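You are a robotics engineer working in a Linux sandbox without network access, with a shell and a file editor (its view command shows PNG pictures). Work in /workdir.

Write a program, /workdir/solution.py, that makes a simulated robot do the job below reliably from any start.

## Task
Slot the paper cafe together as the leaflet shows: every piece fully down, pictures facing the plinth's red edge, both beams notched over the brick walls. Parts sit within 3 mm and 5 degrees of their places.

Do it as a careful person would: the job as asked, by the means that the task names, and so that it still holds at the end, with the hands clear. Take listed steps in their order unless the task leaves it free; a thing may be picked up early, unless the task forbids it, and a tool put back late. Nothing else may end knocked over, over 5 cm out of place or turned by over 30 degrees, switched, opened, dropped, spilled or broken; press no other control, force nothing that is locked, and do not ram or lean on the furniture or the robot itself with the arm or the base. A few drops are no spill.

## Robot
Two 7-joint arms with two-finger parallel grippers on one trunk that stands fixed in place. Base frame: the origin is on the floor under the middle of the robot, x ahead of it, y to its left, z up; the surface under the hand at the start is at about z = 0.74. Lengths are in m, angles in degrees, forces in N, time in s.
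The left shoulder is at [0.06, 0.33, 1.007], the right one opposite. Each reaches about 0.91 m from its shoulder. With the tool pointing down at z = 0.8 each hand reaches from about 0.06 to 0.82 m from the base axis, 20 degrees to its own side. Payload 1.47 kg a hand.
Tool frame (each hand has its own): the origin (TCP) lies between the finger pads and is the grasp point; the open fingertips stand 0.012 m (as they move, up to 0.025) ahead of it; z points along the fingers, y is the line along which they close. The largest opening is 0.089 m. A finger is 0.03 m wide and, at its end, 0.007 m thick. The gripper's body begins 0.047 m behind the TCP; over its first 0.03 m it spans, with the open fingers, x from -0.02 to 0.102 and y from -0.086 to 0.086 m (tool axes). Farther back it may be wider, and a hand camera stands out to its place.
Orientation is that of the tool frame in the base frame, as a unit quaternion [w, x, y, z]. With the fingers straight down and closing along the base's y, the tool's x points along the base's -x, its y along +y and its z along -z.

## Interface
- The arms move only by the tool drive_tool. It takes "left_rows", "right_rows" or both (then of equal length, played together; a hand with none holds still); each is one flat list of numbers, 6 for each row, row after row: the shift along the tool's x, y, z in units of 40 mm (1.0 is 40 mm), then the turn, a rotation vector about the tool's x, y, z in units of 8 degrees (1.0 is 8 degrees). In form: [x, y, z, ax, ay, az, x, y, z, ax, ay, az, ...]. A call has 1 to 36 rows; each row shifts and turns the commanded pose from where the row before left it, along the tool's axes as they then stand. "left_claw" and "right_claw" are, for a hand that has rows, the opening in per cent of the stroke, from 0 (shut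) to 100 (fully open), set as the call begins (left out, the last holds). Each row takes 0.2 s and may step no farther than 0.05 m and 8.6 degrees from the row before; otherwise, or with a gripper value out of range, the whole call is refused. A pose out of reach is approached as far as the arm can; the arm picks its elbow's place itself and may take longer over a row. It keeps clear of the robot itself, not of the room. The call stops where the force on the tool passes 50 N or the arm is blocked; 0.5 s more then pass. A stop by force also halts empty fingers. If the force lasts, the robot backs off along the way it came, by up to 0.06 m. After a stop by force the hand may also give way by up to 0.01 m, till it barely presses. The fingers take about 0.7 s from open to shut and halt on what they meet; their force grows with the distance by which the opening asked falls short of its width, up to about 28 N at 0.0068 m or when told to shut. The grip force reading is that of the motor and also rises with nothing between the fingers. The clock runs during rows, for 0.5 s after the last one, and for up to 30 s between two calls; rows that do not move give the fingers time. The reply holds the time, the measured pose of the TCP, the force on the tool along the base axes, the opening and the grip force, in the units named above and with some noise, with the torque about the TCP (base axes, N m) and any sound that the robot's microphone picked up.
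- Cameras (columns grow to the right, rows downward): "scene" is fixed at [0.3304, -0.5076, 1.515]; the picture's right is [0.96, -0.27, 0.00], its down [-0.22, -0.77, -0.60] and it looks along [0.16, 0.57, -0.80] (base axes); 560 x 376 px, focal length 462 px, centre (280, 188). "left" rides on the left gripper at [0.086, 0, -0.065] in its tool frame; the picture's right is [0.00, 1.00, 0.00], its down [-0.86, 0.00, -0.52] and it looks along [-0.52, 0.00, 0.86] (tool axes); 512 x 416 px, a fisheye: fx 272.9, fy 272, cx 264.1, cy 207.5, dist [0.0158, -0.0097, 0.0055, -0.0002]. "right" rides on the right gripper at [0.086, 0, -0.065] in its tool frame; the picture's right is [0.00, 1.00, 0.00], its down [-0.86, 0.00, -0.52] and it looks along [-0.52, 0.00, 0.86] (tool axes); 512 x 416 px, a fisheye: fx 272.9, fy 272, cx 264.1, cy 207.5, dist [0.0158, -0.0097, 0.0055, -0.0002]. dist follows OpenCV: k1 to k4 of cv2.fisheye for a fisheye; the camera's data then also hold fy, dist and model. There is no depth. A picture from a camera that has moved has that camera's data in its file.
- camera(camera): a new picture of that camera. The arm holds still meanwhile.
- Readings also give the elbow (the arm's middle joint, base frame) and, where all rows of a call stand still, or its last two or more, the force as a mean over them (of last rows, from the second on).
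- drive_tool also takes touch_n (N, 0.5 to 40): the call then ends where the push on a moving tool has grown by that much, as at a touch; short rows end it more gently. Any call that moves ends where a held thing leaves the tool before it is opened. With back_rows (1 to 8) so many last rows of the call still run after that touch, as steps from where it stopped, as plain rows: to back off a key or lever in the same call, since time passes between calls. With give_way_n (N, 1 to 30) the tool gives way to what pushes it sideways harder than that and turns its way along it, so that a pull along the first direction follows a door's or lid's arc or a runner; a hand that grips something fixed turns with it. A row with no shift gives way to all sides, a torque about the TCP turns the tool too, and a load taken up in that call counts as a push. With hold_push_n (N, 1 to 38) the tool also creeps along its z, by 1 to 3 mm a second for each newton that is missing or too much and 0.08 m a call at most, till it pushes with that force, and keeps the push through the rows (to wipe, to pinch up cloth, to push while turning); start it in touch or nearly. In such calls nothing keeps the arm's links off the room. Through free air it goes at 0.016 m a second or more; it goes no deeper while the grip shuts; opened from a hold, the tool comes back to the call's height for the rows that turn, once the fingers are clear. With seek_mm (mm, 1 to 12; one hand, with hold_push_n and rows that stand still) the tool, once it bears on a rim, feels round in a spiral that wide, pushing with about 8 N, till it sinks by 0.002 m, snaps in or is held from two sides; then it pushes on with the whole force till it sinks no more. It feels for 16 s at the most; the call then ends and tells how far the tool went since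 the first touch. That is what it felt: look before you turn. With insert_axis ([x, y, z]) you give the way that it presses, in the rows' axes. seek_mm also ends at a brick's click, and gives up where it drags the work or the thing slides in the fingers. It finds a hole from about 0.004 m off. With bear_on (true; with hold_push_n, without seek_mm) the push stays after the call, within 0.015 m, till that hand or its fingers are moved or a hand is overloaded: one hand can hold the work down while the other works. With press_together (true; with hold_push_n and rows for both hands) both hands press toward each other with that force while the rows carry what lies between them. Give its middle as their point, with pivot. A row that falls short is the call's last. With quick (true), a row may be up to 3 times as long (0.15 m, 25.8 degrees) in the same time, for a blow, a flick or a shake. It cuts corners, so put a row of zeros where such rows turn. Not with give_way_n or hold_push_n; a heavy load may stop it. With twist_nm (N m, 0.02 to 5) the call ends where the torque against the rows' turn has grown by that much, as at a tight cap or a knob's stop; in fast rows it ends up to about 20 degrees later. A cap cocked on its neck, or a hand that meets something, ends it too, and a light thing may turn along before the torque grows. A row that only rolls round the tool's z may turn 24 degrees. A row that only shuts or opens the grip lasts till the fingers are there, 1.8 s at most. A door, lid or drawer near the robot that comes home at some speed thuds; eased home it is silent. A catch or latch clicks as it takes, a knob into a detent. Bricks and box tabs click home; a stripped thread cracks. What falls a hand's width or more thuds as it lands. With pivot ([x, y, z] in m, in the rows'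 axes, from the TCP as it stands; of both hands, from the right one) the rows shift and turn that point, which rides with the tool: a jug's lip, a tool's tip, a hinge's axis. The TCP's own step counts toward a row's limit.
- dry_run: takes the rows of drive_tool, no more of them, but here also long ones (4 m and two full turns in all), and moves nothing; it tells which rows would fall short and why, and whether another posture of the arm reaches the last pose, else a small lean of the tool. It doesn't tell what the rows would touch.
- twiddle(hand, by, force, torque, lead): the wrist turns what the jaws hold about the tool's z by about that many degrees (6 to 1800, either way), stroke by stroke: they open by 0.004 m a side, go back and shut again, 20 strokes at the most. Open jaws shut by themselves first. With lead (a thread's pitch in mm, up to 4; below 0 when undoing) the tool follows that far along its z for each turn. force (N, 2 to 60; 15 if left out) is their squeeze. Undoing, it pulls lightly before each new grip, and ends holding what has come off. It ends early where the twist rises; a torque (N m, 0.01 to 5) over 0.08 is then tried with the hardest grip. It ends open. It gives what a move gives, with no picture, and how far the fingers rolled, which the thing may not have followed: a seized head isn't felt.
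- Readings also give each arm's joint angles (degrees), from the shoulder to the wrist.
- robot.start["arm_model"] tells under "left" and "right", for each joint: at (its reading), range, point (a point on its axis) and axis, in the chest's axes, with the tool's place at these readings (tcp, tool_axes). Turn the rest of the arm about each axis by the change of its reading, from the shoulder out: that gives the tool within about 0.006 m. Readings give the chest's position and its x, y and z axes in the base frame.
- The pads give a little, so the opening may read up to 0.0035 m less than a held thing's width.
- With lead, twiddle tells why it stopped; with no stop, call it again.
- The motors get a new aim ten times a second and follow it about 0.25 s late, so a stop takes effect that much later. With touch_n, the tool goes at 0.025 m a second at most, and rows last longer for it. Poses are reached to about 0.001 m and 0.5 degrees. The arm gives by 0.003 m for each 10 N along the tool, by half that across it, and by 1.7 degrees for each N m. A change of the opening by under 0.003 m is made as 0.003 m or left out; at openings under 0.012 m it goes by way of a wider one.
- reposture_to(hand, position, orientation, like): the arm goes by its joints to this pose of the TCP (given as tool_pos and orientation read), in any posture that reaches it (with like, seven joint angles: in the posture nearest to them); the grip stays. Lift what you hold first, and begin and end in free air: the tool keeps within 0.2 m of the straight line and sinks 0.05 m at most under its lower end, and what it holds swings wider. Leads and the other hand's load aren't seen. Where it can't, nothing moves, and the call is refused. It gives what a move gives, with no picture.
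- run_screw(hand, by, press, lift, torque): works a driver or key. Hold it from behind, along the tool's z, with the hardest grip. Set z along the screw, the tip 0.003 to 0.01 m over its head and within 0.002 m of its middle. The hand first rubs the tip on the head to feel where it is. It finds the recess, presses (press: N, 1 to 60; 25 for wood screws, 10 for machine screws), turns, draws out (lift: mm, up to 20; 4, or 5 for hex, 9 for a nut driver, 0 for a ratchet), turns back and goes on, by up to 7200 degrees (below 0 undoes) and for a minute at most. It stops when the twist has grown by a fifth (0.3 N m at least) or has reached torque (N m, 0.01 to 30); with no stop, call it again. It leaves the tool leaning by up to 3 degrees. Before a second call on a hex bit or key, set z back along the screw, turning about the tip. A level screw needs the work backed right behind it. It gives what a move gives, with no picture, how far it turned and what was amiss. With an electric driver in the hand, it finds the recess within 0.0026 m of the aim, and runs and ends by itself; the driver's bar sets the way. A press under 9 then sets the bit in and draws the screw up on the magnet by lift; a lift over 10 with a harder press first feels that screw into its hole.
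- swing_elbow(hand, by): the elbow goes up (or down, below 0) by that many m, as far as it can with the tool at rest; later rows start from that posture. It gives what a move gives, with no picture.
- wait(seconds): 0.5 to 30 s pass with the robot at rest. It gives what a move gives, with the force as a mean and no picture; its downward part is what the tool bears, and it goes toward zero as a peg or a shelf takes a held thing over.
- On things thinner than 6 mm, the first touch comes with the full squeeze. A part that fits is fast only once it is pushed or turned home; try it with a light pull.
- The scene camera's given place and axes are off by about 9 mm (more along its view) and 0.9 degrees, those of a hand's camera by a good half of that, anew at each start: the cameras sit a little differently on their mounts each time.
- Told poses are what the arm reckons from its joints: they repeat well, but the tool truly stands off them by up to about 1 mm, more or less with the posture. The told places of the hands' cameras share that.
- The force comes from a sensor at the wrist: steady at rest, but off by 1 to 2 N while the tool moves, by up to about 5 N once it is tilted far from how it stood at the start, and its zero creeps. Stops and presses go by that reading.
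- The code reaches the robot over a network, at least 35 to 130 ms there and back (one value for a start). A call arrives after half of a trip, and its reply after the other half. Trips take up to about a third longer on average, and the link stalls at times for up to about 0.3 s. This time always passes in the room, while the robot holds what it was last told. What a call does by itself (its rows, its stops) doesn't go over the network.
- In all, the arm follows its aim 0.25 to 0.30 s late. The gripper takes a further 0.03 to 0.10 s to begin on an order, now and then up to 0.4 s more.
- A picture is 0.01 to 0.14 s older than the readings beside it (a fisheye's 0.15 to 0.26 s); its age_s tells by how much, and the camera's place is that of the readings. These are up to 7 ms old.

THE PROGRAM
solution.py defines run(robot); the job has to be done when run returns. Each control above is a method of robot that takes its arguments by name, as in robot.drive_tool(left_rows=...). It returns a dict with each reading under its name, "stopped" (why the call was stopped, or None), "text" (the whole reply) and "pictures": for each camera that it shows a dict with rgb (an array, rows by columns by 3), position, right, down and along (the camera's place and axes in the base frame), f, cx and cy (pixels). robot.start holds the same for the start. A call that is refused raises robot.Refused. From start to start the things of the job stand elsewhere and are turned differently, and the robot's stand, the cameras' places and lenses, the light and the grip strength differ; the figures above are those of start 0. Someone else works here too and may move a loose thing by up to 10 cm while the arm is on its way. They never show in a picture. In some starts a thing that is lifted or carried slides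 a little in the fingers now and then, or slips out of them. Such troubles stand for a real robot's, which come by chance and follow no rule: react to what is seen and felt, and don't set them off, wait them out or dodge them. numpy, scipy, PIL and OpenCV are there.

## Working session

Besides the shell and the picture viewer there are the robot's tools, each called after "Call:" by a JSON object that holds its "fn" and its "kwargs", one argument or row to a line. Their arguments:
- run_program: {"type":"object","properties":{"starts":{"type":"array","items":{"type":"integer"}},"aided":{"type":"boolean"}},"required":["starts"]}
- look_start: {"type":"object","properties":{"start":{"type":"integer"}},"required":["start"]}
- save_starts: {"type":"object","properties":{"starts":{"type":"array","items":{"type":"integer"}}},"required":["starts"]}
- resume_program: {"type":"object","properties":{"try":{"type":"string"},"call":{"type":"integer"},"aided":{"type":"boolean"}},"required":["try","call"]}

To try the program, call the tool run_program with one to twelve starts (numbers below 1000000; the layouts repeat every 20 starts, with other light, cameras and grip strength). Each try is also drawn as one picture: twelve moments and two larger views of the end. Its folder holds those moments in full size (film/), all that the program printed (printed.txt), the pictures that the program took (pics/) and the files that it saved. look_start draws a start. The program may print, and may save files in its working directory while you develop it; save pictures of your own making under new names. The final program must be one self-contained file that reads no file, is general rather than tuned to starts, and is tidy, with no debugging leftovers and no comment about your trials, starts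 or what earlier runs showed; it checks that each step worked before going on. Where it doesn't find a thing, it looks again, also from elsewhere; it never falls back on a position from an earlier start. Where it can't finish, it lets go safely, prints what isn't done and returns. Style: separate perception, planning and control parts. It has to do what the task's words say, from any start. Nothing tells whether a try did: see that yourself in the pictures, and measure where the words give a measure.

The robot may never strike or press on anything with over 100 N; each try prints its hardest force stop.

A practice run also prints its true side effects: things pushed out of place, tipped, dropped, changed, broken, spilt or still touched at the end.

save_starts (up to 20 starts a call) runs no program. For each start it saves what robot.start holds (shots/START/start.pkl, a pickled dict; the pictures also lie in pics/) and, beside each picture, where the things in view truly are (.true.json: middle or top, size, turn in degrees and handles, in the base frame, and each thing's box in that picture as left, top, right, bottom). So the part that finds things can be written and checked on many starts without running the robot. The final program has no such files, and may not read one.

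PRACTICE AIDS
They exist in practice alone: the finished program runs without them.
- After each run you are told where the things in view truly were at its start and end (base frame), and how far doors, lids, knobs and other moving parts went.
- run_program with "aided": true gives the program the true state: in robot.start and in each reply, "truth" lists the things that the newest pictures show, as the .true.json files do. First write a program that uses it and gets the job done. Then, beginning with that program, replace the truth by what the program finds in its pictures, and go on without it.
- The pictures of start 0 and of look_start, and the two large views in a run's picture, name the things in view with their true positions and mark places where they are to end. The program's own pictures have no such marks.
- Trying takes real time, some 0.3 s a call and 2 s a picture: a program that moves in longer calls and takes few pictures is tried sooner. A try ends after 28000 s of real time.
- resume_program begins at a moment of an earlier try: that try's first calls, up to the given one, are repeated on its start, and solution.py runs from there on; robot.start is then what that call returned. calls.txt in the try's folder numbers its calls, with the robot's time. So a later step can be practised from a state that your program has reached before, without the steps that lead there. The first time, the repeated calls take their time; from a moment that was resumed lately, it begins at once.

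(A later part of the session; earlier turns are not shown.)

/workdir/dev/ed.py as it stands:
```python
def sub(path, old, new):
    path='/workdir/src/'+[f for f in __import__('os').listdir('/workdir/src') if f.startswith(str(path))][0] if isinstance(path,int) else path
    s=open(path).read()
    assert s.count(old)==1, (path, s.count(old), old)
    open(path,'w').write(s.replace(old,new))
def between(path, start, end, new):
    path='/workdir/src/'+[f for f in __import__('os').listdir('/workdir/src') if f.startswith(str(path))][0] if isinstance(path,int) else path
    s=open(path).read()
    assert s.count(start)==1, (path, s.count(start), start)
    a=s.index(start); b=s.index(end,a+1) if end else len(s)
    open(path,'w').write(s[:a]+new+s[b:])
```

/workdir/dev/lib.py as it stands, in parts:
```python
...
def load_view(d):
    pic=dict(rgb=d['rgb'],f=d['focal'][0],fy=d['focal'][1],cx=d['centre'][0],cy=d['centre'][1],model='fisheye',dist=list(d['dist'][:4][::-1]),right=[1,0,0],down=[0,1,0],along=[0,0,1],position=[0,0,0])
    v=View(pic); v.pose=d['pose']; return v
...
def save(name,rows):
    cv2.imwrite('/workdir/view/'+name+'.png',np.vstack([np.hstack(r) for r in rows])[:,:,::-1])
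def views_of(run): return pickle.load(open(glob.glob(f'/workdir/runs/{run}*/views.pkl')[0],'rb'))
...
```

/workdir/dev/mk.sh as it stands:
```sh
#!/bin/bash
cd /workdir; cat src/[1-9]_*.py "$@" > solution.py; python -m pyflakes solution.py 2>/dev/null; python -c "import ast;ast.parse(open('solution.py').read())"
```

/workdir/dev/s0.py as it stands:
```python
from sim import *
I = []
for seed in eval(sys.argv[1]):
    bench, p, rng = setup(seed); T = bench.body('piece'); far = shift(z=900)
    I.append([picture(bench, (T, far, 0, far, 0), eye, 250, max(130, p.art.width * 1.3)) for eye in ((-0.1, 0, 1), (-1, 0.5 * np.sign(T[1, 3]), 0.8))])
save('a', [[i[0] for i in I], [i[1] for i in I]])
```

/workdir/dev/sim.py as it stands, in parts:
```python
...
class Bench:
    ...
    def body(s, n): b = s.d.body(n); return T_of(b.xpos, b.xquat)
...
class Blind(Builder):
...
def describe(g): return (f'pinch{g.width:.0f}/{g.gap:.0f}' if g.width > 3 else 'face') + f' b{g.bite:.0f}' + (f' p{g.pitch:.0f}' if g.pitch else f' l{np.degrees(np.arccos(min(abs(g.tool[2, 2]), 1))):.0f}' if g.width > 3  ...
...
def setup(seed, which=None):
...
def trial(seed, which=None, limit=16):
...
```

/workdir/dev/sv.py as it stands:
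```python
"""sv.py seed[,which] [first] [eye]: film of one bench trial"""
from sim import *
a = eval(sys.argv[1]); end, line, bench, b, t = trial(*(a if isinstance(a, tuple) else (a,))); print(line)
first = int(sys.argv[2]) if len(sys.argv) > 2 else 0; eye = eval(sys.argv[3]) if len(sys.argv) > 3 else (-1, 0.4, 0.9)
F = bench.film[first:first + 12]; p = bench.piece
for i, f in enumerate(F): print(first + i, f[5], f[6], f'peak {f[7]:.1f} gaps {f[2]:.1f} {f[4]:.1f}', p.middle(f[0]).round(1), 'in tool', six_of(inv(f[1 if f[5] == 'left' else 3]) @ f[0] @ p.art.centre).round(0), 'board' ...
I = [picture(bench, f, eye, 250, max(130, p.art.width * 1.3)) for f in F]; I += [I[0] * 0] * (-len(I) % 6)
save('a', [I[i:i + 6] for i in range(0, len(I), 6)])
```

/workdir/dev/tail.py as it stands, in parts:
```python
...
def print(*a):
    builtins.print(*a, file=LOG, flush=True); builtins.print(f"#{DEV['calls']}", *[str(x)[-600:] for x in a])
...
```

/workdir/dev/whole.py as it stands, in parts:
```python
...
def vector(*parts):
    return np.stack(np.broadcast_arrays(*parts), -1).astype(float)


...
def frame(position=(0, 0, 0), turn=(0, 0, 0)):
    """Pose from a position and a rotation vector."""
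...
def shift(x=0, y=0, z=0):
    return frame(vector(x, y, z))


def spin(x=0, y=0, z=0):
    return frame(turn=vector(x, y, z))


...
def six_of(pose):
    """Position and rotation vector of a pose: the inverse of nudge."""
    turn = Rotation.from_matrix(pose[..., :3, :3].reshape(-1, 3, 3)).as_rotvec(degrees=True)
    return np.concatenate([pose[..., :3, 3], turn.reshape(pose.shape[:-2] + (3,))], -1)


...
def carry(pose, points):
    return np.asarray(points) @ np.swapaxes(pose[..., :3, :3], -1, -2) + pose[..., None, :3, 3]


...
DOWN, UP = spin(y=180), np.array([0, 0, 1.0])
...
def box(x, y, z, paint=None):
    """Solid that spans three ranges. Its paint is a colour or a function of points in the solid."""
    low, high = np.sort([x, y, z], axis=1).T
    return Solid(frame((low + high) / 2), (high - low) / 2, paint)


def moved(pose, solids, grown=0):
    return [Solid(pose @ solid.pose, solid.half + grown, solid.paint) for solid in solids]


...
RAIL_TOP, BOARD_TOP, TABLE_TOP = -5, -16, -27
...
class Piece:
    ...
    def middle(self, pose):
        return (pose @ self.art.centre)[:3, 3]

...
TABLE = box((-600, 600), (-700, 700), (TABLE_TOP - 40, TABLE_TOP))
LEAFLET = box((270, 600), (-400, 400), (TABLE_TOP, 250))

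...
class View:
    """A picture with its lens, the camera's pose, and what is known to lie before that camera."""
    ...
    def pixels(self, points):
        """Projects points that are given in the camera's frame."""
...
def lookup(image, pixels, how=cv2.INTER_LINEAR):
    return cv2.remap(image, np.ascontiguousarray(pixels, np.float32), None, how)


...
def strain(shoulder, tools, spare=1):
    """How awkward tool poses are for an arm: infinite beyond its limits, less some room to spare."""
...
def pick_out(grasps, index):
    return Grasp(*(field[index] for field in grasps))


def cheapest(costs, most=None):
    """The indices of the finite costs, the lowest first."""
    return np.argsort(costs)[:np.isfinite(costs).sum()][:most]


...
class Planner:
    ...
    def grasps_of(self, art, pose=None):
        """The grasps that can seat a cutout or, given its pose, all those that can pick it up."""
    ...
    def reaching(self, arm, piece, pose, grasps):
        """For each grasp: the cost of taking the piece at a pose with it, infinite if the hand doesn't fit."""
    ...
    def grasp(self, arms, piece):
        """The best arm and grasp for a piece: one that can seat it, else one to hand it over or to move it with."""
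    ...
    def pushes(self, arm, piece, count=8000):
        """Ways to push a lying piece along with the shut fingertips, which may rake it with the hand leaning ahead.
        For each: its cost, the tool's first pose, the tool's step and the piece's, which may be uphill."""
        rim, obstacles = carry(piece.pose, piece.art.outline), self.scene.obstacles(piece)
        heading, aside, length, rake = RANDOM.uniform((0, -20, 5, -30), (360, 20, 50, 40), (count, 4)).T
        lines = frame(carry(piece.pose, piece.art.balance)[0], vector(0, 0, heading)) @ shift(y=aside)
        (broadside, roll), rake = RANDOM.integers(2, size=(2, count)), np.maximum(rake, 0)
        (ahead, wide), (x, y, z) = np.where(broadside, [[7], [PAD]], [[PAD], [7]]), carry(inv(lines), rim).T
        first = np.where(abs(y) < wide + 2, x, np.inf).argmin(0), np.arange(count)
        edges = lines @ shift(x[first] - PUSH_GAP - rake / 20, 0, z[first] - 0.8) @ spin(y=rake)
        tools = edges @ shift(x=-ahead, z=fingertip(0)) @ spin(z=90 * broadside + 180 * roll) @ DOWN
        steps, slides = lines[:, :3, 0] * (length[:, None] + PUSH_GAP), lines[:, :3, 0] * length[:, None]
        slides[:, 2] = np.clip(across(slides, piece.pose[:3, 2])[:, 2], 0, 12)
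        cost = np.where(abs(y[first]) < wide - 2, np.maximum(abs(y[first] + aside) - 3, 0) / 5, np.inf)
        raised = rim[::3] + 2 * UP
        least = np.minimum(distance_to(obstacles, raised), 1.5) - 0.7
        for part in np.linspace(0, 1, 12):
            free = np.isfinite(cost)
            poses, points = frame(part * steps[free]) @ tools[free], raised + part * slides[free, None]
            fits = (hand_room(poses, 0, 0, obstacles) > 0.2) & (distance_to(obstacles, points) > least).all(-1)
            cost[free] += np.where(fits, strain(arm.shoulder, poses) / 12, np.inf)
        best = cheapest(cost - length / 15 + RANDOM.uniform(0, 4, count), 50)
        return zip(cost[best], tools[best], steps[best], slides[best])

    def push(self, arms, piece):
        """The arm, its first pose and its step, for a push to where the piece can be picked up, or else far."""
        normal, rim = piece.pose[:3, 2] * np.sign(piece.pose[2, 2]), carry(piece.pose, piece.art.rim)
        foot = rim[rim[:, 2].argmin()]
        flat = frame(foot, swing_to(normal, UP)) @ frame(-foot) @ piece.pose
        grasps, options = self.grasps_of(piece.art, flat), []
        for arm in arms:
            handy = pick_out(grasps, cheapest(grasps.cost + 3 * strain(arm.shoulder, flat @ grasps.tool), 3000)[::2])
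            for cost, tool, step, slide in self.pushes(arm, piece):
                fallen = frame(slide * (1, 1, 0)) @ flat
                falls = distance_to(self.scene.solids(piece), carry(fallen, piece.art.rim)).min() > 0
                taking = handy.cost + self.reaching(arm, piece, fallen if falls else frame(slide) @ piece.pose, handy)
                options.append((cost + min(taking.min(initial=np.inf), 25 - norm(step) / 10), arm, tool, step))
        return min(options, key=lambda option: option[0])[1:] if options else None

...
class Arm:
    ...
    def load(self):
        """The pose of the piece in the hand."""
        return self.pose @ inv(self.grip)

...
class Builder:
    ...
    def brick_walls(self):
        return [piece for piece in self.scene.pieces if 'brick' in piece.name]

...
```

View /workdir/view/a.png

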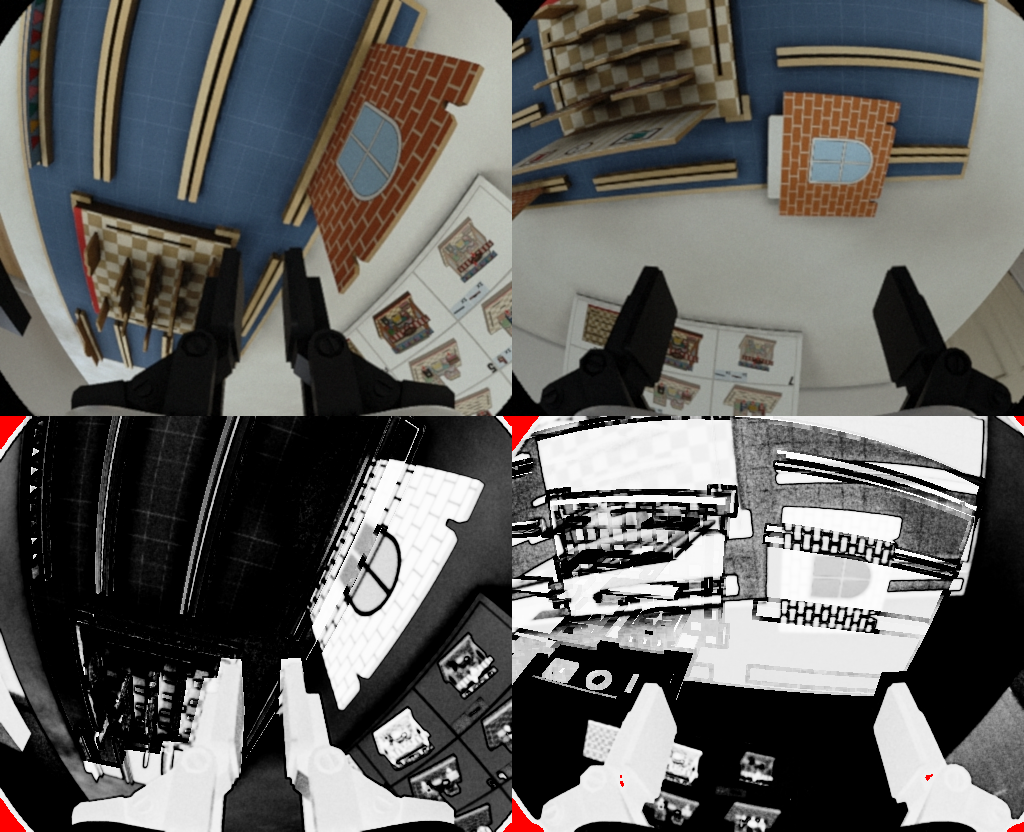

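```bash
cd /workdir/dev; sed -i 's/setup(seed);/setup(*(seed if isinstance(seed, tuple) else (seed,)));/' s0.py; export OMP_NUM_THREADS=1; python s0.py "[135,(301,9),(311,9),166]"; cat > g3.py <<'E'
from sim import *
for a in [(135,),(301,9),(311,9)]:
    end,line,bench,b,t=trial(*a, limit=10)
    p=bench.piece
    print(a,'kit',bench.kit[:3,3], 'first', six_of(bench.first).round(0), 'mid', p.middle(bench.first).round())
    for f in bench.film:
        if f[6] or 1: last=f
    seen=[]
    for f in bench.film:
        m=tuple(p.middle(f[0]).round())
        if m not in seen: seen.append(m)
    print([tuple(map(int,m)) for m in seen])
E
python g3.py
```

```text
(135,) kit [470. -40. 767.] first [130.  -1.  -2.  -9.   8. -98.] mid [184.  -9. -13.]
[(185, -9, -13), (194, -17, -19), (208, 4, -20)]
(301, 9) kit [420. -40. 767.] first [136.   3.  -3.  -9.   9. -86.] mid [191.   7. -14.]
[(191, 7, -14), (193, 9, -19), (201, 19, -20), (208, 6, -20), (211, 3, -20)]
(311, 9) kit [ 470. -140.  767.] first [141.  -2.  -3.  -9.  10. -97.] mid [195.  -9. -14.]
[(195, -9, -14), (196, -11, -19), (208, -25, -20), (211, -29, -20)]
```

View /workdir/view/a.png

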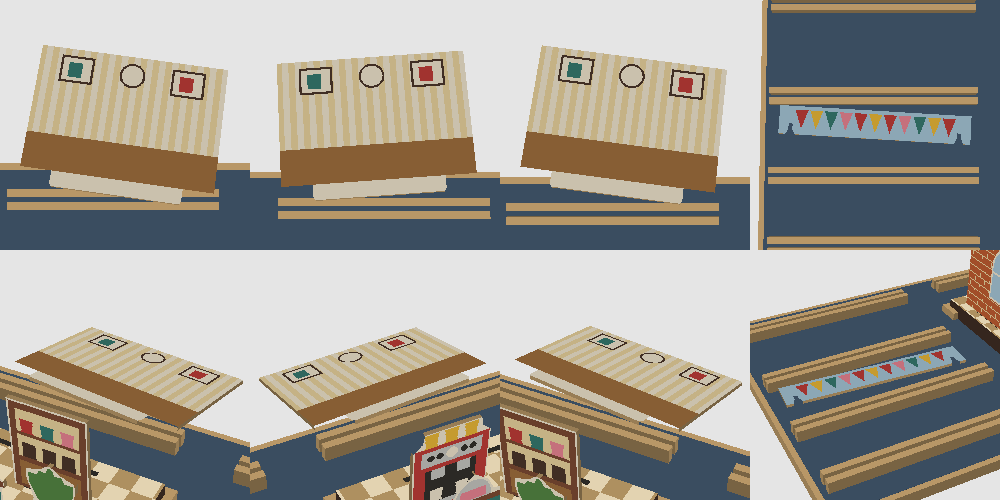

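```bash
cd /workdir/dev; cat > g4.py <<'E'
from sim import *
for a in [(135,),(301,9),(311,9)]:
    bench,p,rng=setup(*a); b=Blind(bench,rng); p.pose=bench.body('piece'); P=b.planner
    G=P.grasps_of(p.art,p.pose); G=pick_out(G,G.pitch!=0)
    def count(tag):
        n=[]
        for arm in b.arms:
            c=P.reaching(arm,p,p.pose,G); n.append(int(np.isfinite(c).sum()))
        print(a,tag,n,len(G.cost))
    count('all')
    L=W.LEAFLET; W.LEAFLET=box((900,901),(0,1),(0,1)); count('no leaflet')
    keep=[(q,q.pose) for q in b.brick_walls()]
    for q,_ in keep: q.pose=None
    count('no leaflet, no bricks'); W.LEAFLET=L; count('no bricks')
    for q,T in keep: q.pose=T
E
OMP_NUM_THREADS=1 python g4.py; cd ..; ls shots | head -30; python - <<'E'
import json,glob
f=sorted(glob.glob('/workdir/shots/*/pics/*scene.true.json'))[0]; d=json.load(open(f)); print(str(d)[-900:])
E
```

```text
(135,) all [0, 0] 5920
(135,) no leaflet [7, 2] 5920
(135,) no leaflet, no bricks [7, 5] 5920
(135,) no bricks [0, 0] 5920
(301, 9) all [0, 0] 5920
(301, 9) no leaflet [1, 7] 5920
(301, 9) no leaflet, no bricks [1, 11] 5920
(301, 9) no bricks [0, 0] 5920
(311, 9) all [0, 0] 5920
(311, 9) no leaflet [10, 0] 5920
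(311, 9) no leaflet, no bricks [12, 1] 5920
(311, 9) no bricks [0, 0] 5920
0
1
10
11
12
13
14
15
16
17
18
19
2
3
4
5
6
7
8
9
6, 286, 127]}, {'name': 'brick wall cutout', 'centre': [0.54, -0.162, 0.807], 'size': [0.12, 0.003, 0.112], 'yaw': -90.0, 'tilt': 0, 'foot_top_z': [0.751, 0.862], 'box': [331, 217, 364, 306]}, {'name': 'bunting beam cutout', 'centre': [0.31, 0.282, 0.764], 'size': [0.182, 0.003, 0.027], 'yaw': -90.0, 'tilt': 0, 'foot_top_z': [0.751, 0.778], 'box': [173, 96, 187, 160]}, {'name': 'awning beam cutout', 'centre': [0.31, -0.162, 0.77], 'size': [0.182, 0.003, 0.038], 'yaw': -90.0, 'tilt': 0, 'foot_top_z': [0.751, 0.789], 'box': [204, 257, 227, 363]}, {'name': 'chequered plinth', 'centre': [0.42, 0.06, 0.759], 'size': [0.184, 0.15, 0.016], 'yaw': -90.0, 'tilt': 0, 'foot_top_z': [0.751, 0.767], 'box': [205, 152, 298, 241]}, {'name': 'blue project board', 'centre': [0.425, 0.06, 0.751], 'size': [0.66, 0.3, 0.022], 'yaw': -90.0, 'tilt': 0, 'foot_top_z': [0.74, 0.762], 'box': [161, 83, 383, 376]}]}
```

```bash
cd /workdir/dev; cat > g5.py <<'E'
from lib import *
import warnings; warnings.simplefilter('ignore')
rows=[]
for run in ['029_start28','029_start29','029_start30','029_start31','029_start32','029_start33','030_start35','030_start36','030_start37','022_start24','022_start27']:
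    V=views_of(run); vs=[]
    for d in V:
        v=load_view(d); c=carry(inv(v.pose),[[350,0,40],[300,100,0],[300,-100,0]]); 
        if (c[:,2]>0.75*norm(c,axis=-1)).all(): v.g=cv2.GaussianBlur(v.rgb.mean(-1),(0,0),0.8); v.d=d; vs.append(v)
    vs=vs[:14]
    def warp(v,p,n=(60,40),ext=(120,15,150),img=None):
        s,y=np.meshgrid(np.linspace(ext[2],ext[1],n[1]),np.linspace(ext[0],-ext[0],n[0]),indexing='ij')
        P=carry(shift(p[0],0,TABLE_TOP)@spin(z=p[2])@spin(y=p[1]),vector(0,y,s).reshape(-1,3)).reshape(n[1],n[0],3)
        return lookup(v.g if img is None else img,v.pixels(carry(inv(v.pose),P)))
    def score(p):
        A=np.array([warp(v,p) for v in vs]); A=A-np.array([cv2.blur(a,(9,9)) for a in A]); A=A.reshape(len(vs),-1); A=np.clip(A,-25,25); A/=norm(A,axis=1,keepdims=True)+1e-6
        return (norm(A.sum(0))**2-len(vs))/len(vs)/(len(vs)-1)
    best=max(((score((x,t,0)),(x,t,0)) for x in range(200,420,8) for t in range(0,91,6)))
    from scipy.optimize import minimize
    r=minimize(lambda p:-score(p),best[1],method='Nelder-Mead',options=dict(initial_simplex=np.array(best[1])+np.r_[np.zeros((1,3)),np.diag([5,4,3])],maxfev=150))
    print(run,len(vs),V[0]['arms'][0]['kit'][:2,3].round(),r.x.round(1),round(-r.fun,2))
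    rows.append(np.uint8(np.median([warp(v,r.x,(330,200),(330,-50,350),v.rgb) for v in vs],0)))
rows+= [rows[0]*0]*(-len(rows)%4); save('a',[rows[i:i+4] for i in range(0,len(rows),4)])
E
OMP_NUM_THREADS=1 timeout 560 python g5.py
```

```text
029_start28 14 [570.  61.] [304.3  26.2  -3.1] 0.13
029_start29 14 [471. -39.] [372.4   4.8 -10.2] 0.11
029_start30 14 [420.  10.] [367.1   0.2   0. ] 0.14
029_start31 14 [470. -89.] [358.4  73.8   4.2] 0.11
029_start32 14 [571. -89.] [358.4   5.    4.6] 0.15
029_start33 14 [469. -39.] [357.9   8.4  17.6] 0.09
030_start35 14 [519.   9.] [305.4  30.4   4.7] 0.09
030_start36 14 [470.  60.] [298.2  29.   -2.1] 0.09
030_start37 14 [420. -40.] [302.4  28.3   3.8] 0.12
022_start24 14 [519.  60.] [320.6  30.2 -11.1] 0.1
022_start27 14 [571. -39.] [292.8  28.7   5.3] 0.14
```

View /workdir/view/a.png

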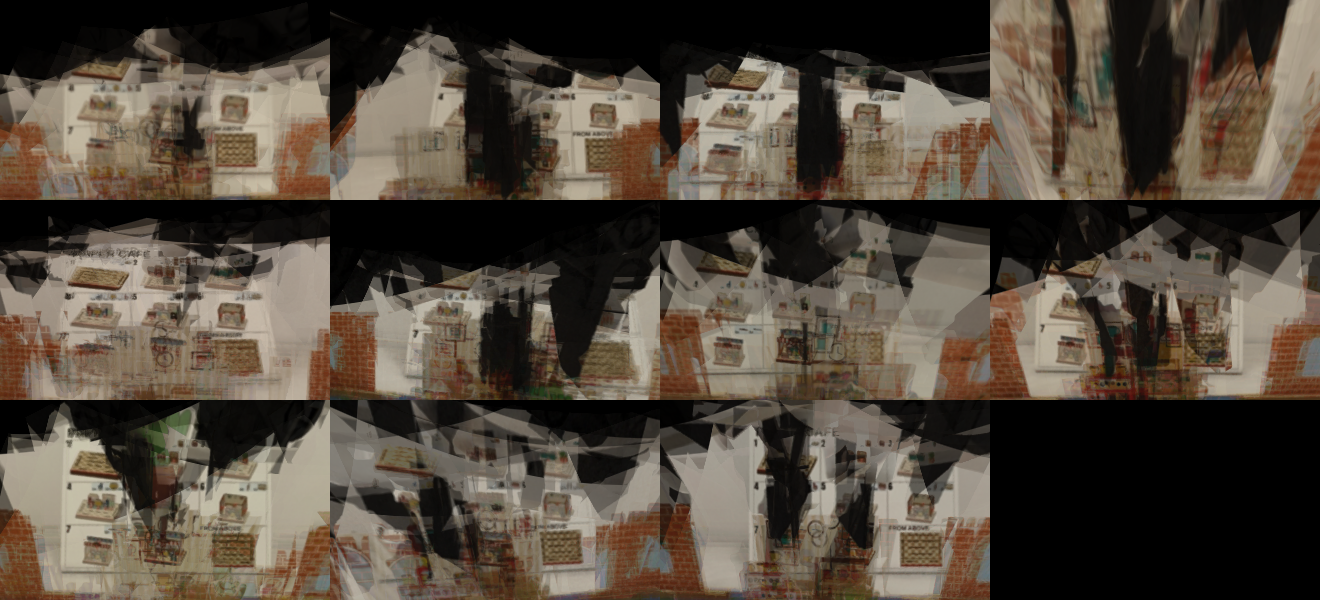

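```bash
cd /workdir/dev; cat > g6.py <<'E'
from lib import *
import json
I=[]
for s in range(20):
    st=pickle.load(open(f'/workdir/shots/{s}/start.pkl','rb')); v=View(st['pictures']['scene'])
    t=json.load(open(glob.glob(f'/workdir/shots/{s}/pics/*scene.true.json')[0])); t=t['things'] if isinstance(t,dict) else t
    c=[np.array(x['centre'])*1000 for x in t if 'plinth' in x['name']]
    if not c:
        for f in glob.glob(f'/workdir/shots/{s}/pics/*.true.json'):
            t=json.load(open(f)); t=t['things'] if isinstance(t,dict) else t
            c+=[np.array(x['centre'])*1000 for x in t if 'plinth' in x['name']]
    c=c[0]
    x,y=np.meshgrid(np.arange(420,100,-2.),np.arange(320,-320,-2.),indexing='ij')
    img=np.uint8(lookup(v.rgb,v.pixels(carry(inv(v.pose),vector(x+c[0],y+c[1],740)))))
    for X,col in ((270,(255,0,0)),(300,(0,0,255)),(155,(0,255,0))): img[(420-X)//2,::3]=col
    I.append(img)
save('a',[I[i:i+4] for i in range(0,20,4)])
E
OMP_NUM_THREADS=1 python g6.py
```

```text
(no output)
```

View /workdir/view/a.png

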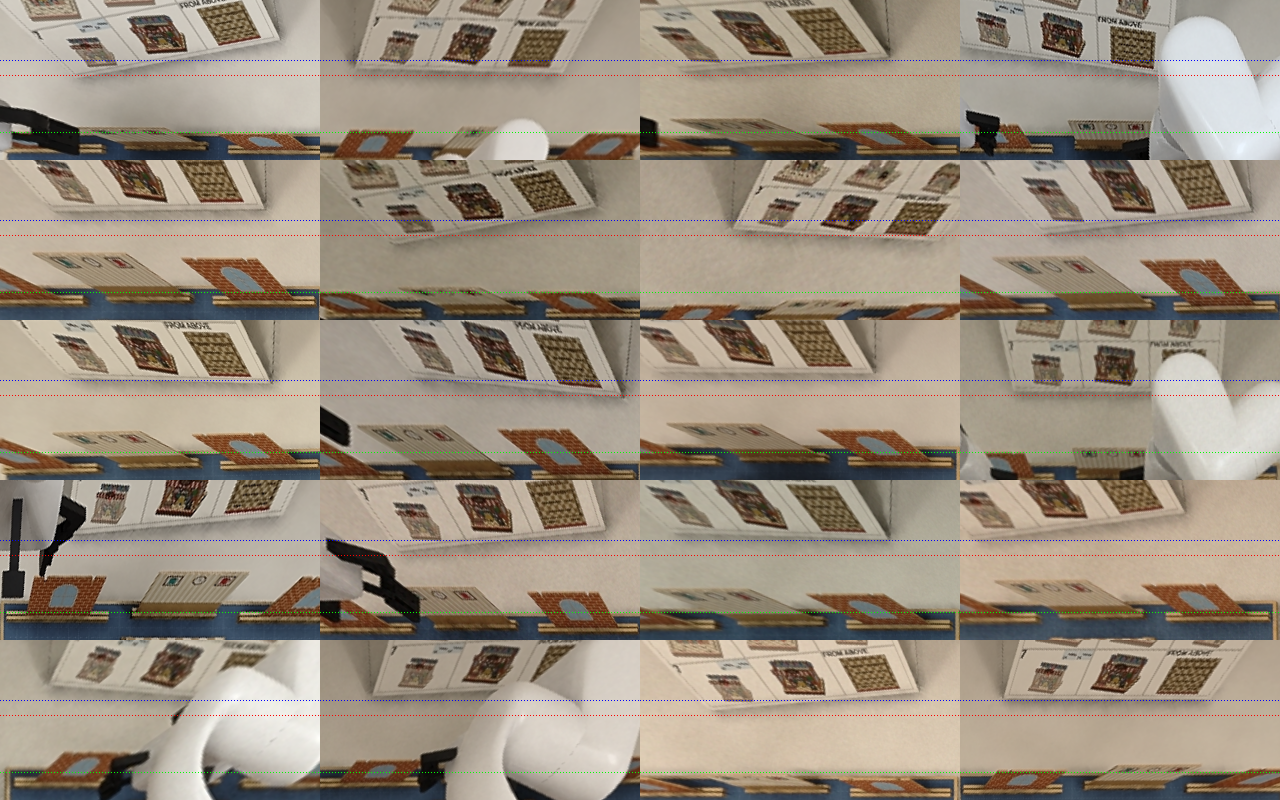

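```bash
cd /workdir/dev; cat > p_.py <<'E'
from ed import *
sub(2,"LEAFLET = box((270, 600), (-400, 400), (TABLE_TOP, 250))","LEAFLET, = moved(frame((258, 0, TABLE_TOP), (0, 28, 0)), [box((0, 300), (-400, 400), (0, 330))])")
E
python p_.py; ./mk.sh;  export OMP_NUM_THREADS=1 OPENBLAS_NUM_THREADS=1; python g4.py | grep all; timeout 500 python sim.py "[135]+[(s,9) for s in range(300,340)]"; grep -v " ok a[45] " sim.log | cut -c1-260
```

```text
(135,) all [0, 0] 5920
(301, 9) all [0, 0] 5920
(311, 9) all [0, 0] 5920
{'ok': 38, 'FAIL': 3}
135 striped w [184  -9 -13] n11 ok a7 !had to be pushed along, face b13 p28, HO [19s]
301 striped w [191   7 -14] n12 FAIL a16 !had to be pushed along x3, !no hand can get at it x4 [49s]
304 striped w [95  1  0] n5 ok a11 !had to be pushed along x3, face b9 p48, HO [33s]
311 striped w [195  -9 -14] n11 ok a7 !no hand can get at it, face b9 p48, HO [9s]
312 striped w [81 -7 33] n40 ok KNOCK3 a4 face b13 p-48 [3s]
315 striped w [97  4  0] n5 ok KNOCK3 a7 !had to be pushed along, face b13 p48, HO [18s]
318 striped w [95 -3  0] n5 ok a8 !had to be pushed along x2, BOARD 6, face b13 p-48 [28s]
319 striped w [90  4 25] n26 ok a9 face b33, !slipped out of fingers, !had to be pushed along, face b13 p-48 [13s]
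324 striped w [67 -2 30] n53 ok KNOCK4 a4 face b13 [1s]
325 striped w [135 -14  -3] n18 ok a6 face b13 p-28, ! arm finds no free way, face b9 p48, HO [11s]
327 striped w [76 -5 27] n48 ok a6 face b37, HO [5s]
329 striped w [200   6 -19] n6 FAIL a16 !had to be pushed along, !no hand can get at it x6 [24s]
335 striped w [65 -2 31] n55 ok KNOCK1 a4 face b13 [1s]
337 striped w [162  -3 -10] n15 ok a7 !had to be pushed along, face b13 p-48, HO [17s]
338 striped w [197  -6 -19] n6 FAIL a16 !no hand can get at it, !had to be pushed along x2, !no hand can get at it x4 [26s]
```

```bash
cd /workdir/dev; cat > p_.py <<'E'
from ed import *
sub(4,'''        raised = rim[::3] + 2 * UP
''','''        cost += np.maximum(abs(rim.mean(0) + slides)[:, :2] - (130, 300), 0).sum(-1) / 5
        raised = rim[::3] + 2 * UP
''')
sub(4,'''For each: its cost, the tool's first pose, the tool's step and the piece's, which may be uphill."""''','''For each: its cost, the tool's first pose, the tool's step and the piece's, which may be uphill.
        Those that keep the piece on the board cost less."""''')
E
python p_.py; ./mk.sh;  export OMP_NUM_THREADS=1 OPENBLAS_NUM_THREADS=1; timeout 500 python sim.py "[135]+[(s,9) for s in (301,304,311,337)]"; cut -c1-260 sim.log; python sv.py 166 0 "(-0.3,0.2,1)"
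```

```text
{'ok': 5}
135 striped w [184  -9 -13] n11 ok a7 !had to be pushed along, face b13 p28, HO [23s]
301 striped w [191   7 -14] n12 ok a9 !had to be pushed along x2, face b6 p-48, HO [32s]
304 striped w [95  1  0] n5 ok a10 !had to be pushed along x3, BOARD 6, face b13 p48 [34s]
311 striped w [195  -9 -14] n11 ok a7 !no hand can get at it, face b9 p48, HO [9s]
337 striped w [162  -3 -10] n15 ok a7 !had to be pushed along, face b13 p15, HO [18s]
166 bunting b [  3 221 -14] n0 FAIL a16 !had to be pushed along, !no hand can get at it x6
0 left None peak 2.7 gaps 0.0 12.0 [  2.7 220.7 -14.5] in tool [  7. 103.  53. 119. 133.  -3.] board [ 0. -0. -0.]
1 left None peak 0.6 gaps -0.0 12.0 [  2.7 220.7 -14.5] in tool [  7. 102.  19. 119. 133.  -3.] board [ 0. -0. -0.]
2 left None peak 0.1 gaps 0.0 12.0 [  2.7 220.7 -14.5] in tool [  7. 102.  21. 119. 133.  -3.] board [ 0. -0. -0.]
3 left None peak 0.5 gaps -0.0 12.0 [  3.5 188.5 -14.5] in tool [  7.  99.  21. 119. 132.  -3.] board [ 0.1 -0.9 -0. ]
4 left None peak 1.2 gaps -0.0 12.0 [  3.5 188.5 -14.5] in tool [  7. 100.  53. 119. 132.  -3.] board [ 0.1 -0.9 -0. ]
5 left None peak 2.7 gaps -0.0 12.0 [  3.5 188.5 -14.5] in tool [-142. -281.  285.  158.  -86.    0.] board [ 0.1 -0.9 -0. ]
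```

View /workdir/view/a.png

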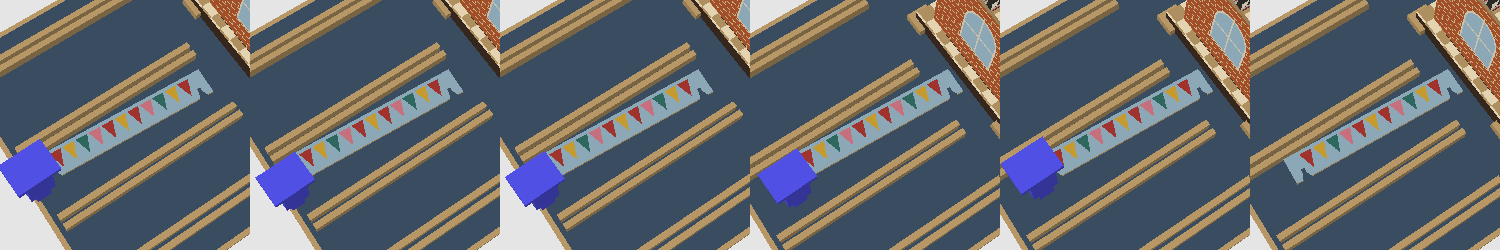

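```bash
cd /workdir/dev; export OMP_NUM_THREADS=1 OPENBLAS_NUM_THREADS=1; cat > g7.py <<'E'
from sim import *
bench,p,rng=setup(166); b=Blind(bench,rng); p.pose=T=bench.body('piece'); P=b.planner
for arm in b.arms:
    L=list(P.pushes(arm,p)); print(arm.name,len(L),[(round(c,1),s[:2].round().tolist()) for c,t,s,_ in L][:50:3])
for dy in (20,30,40,50,60):
    p.pose=shift(y=dy)@T; r=P.grasp(b.arms,p); print(dy, r and (describe(r[1]), round(r[1].cost,1)))
E
python g7.py; timeout 540 python sim.py "[(s,12+s%2) for s in range(400,460)]"; grep -v " ok a[2345] " sim.log | cut -c1-220
```

```text
left 50 [(np.float64(1.3), [-6.0, 40.0]), (np.float64(1.2), [0.0, 44.0]), (np.float64(0.7), [0.0, -22.0]), (np.float64(0.3), [1.0, -9.0]), (np.float64(1.9), [-1.0, -39.0]), (np.float64(1.5), [-1.0, -39.0]), (np.float64(0.2), [-1.0, 23.0]), (np.float64(2.3), [-1.0, -29.0]), (np.float64(1.7), [1.0, 22.0]), (np.float64(1.6), [-0.0, -17.0]), (np.float64(2.0), [1.0, 27.0]), (np.float64(1.4), [-1.0, -31.0]), (np.float64(2.5), [-2.0, -34.0]), (np.float64(0.7), [-1.0, 11.0]), (np.float64(1.2), [-0.0, -25.0]), (np.float64(0.0), [1.0, -9.0]), (np.float64(2.2), [-4.0, 23.0])]
right 0 []
20 ('pinch27/32 b3 l0', np.float64(13.3))
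30 ('face b6 p48', np.float64(9.3))
40 ('face b9 p-38', np.float64(7.5))
50 ('face b9 p48', np.float64(8.2))
60 ('pinch27/39 b7 l0', np.float64(10.5))
{'ok': 58, 'FAIL': 2}
412 bunting b [-159  216  -20] n21 ok a9 pinch27/32 b1 l5, !fingers missed it, !had to be pushed along, pinch27/39 b2 l1, HO [63s]
415 awning be [ -74 -223  -15] n0 ok a7 !had to be pushed along, pinch27/39 b2 l14, HO [34s]
417 awning be [ -79 -222  -15] n0 ok a11 !had to be pushed along x3, BOARD 19, pinch27/32 b3 l30, HO [74s]
423 awning be [-102 -222   -3] n37 ok a7 face b9 p-48, !fingers missed it, pinch27/32 b1 l12, HO [16s]
428 bunting b [ 14 222  -8] n30 FAIL a16 !had to be pushed along x3, BOARD 6, !no hand can get at it x4 [216s]
431 awning be [ -59 -198   -6] n26 ok a7 face b6 p48, !fingers missed it, pinch27/39 b3 l2, HO [13s]
435 awning be [ -82 -225  -15] n0 FAIL a16 !had to be pushed along, !no hand can get at it x2, !had to be pushed along, !no hand can get at it, !had to be pushed along x2 [113s]
445 awning be [ -72 -137   -4] n33 ok a7 face b9 p-38, !fingers missed it, pinch27/32 b3 l17, HO [16s]
```

```bash
cd /workdir/dev; cat > p_.py <<'E'
from ed import *
sub(4,'''            handy = pick_out(grasps, cheapest(grasps.cost + 3 * strain(arm.shoulder, flat @ grasps.tool), 3000)[::2])
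''','''            order = cheapest(grasps.cost + strain(arm.shoulder, flat @ grasps.tool))
            handy = pick_out(grasps, order[::1 + len(order) // 3000])
''')
E
python p_.py; ./mk.sh; export OMP_NUM_THREADS=1 OPENBLAS_NUM_THREADS=1; timeout 560 python sim.py "[166,(428,12),(435,13),(417,13),(415,13),(412,12),135,(301,9),(304,9),(318,9)]"; cut -c1-220 sim.log
```

```text
{'FAIL': 2, 'ok': 8}
166 bunting b [  3 221 -14] n0 FAIL a16 !had to be pushed along, !no hand can get at it x6 [143s]
428 bunting b [ 14 222  -8] n30 ok a15 !had to be pushed along, !no hand can get at it x2, !had to be pushed along x2, BOARD 6, face b6 p38, HO [169s]
435 awning be [ -82 -225  -15] n0 ok a7 !had to be pushed along, pinch27/32 b2 l2, HO [38s]
417 awning be [ -79 -222  -15] n0 ok a11 !had to be pushed along x3, BOARD 19, pinch27/32 b3 l30, HO [75s]
415 awning be [ -74 -223  -15] n0 ok a7 !had to be pushed along, pinch27/39 b2 l14, HO [36s]
412 bunting b [-159  216  -20] n21 ok a9 pinch27/32 b1 l5, !fingers missed it, !had to be pushed along, pinch27/39 b2 l1, HO [65s]
135 striped w [184  -9 -13] n11 ok a7 !had to be pushed along, face b13 p28, HO [23s]
301 striped w [191   7 -14] n12 FAIL a16 !had to be pushed along x5, !no hand can get at it x2 [62s]
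304 striped w [95  1  0] n5 ok KNOCK4 a11 !had to be pushed along x3, face b13 p48, HO [47s]
318 striped w [95 -3  0] n5 ok a9 !had to be pushed along x2, BOARD 15, face b9 p38, HO [34s]
```

```bash
cd /workdir; ls; ls src dev; wc -l src/*.py solution.py; awk 'length>120 {print FILENAME": "FNR": "length}' src/*.py; cat dev/mk.sh
```

```text
dev
pics
runs
shots
solution.py
src
start0
view
dev:
a1.py
a2.py
b1.py
b2.py
base.py
brief.sh
cal.py
drop1.py
e1.py
e2.py
e3.py
e4.py
e5.py
e6.py
ed.py
ex1.py
ex2.py
ex3.py
ex4.py
ex5.py
g1.py
g2.py
g3.py
g4.py
g5.py
g6.py
g7.py
k1.py
lib.py
log.sh
mk.sh
p1.py
p2.py
p3.py
p4.py
p5.py
p_.py
proto.py
q1.py
resume.py
s0.py
s1.py
sim.log
sim.py
stat1.py
stat2.py
sv.py
t1.py
t2.py
t3.py
t4.py
t5.py
t6.py
t7.py
t8.py
t9.py
tail.py
u1.py
v1.py
v2.py
v3.py
v4.py
v5.py
whole.py
x_cfg.py
x_drop.py
x_probe.py
x_release.py
x_resume.py

src:
1_geometry.py
2_kit.py
3_perception.py
4_planning.py
5_control.py
6_job.py
   134 src/1_geometry.py
   245 src/2_kit.py
   388 src/3_perception.py
   516 src/4_planning.py
   253 src/5_control.py
   532 src/6_job.py
  2068 solution.py
  4136 total
src/2_kit.py: 198: 121
src/3_perception.py: 69: 121
src/3_perception.py: 333: 124
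src/4_planning.py: 161: 121
src/4_planning.py: 245: 121
src/4_planning.py: 259: 121
src/5_control.py: 79: 126
src/5_control.py: 98: 121
src/6_job.py: 142: 135
src/6_job.py: 167: 124
#!/bin/bash
cd /workdir; cat src/[1-9]_*.py "$@" > solution.py; python -m pyflakes solution.py 2>/dev/null; python -c "import ast;ast.parse(open('solution.py').read())"
```

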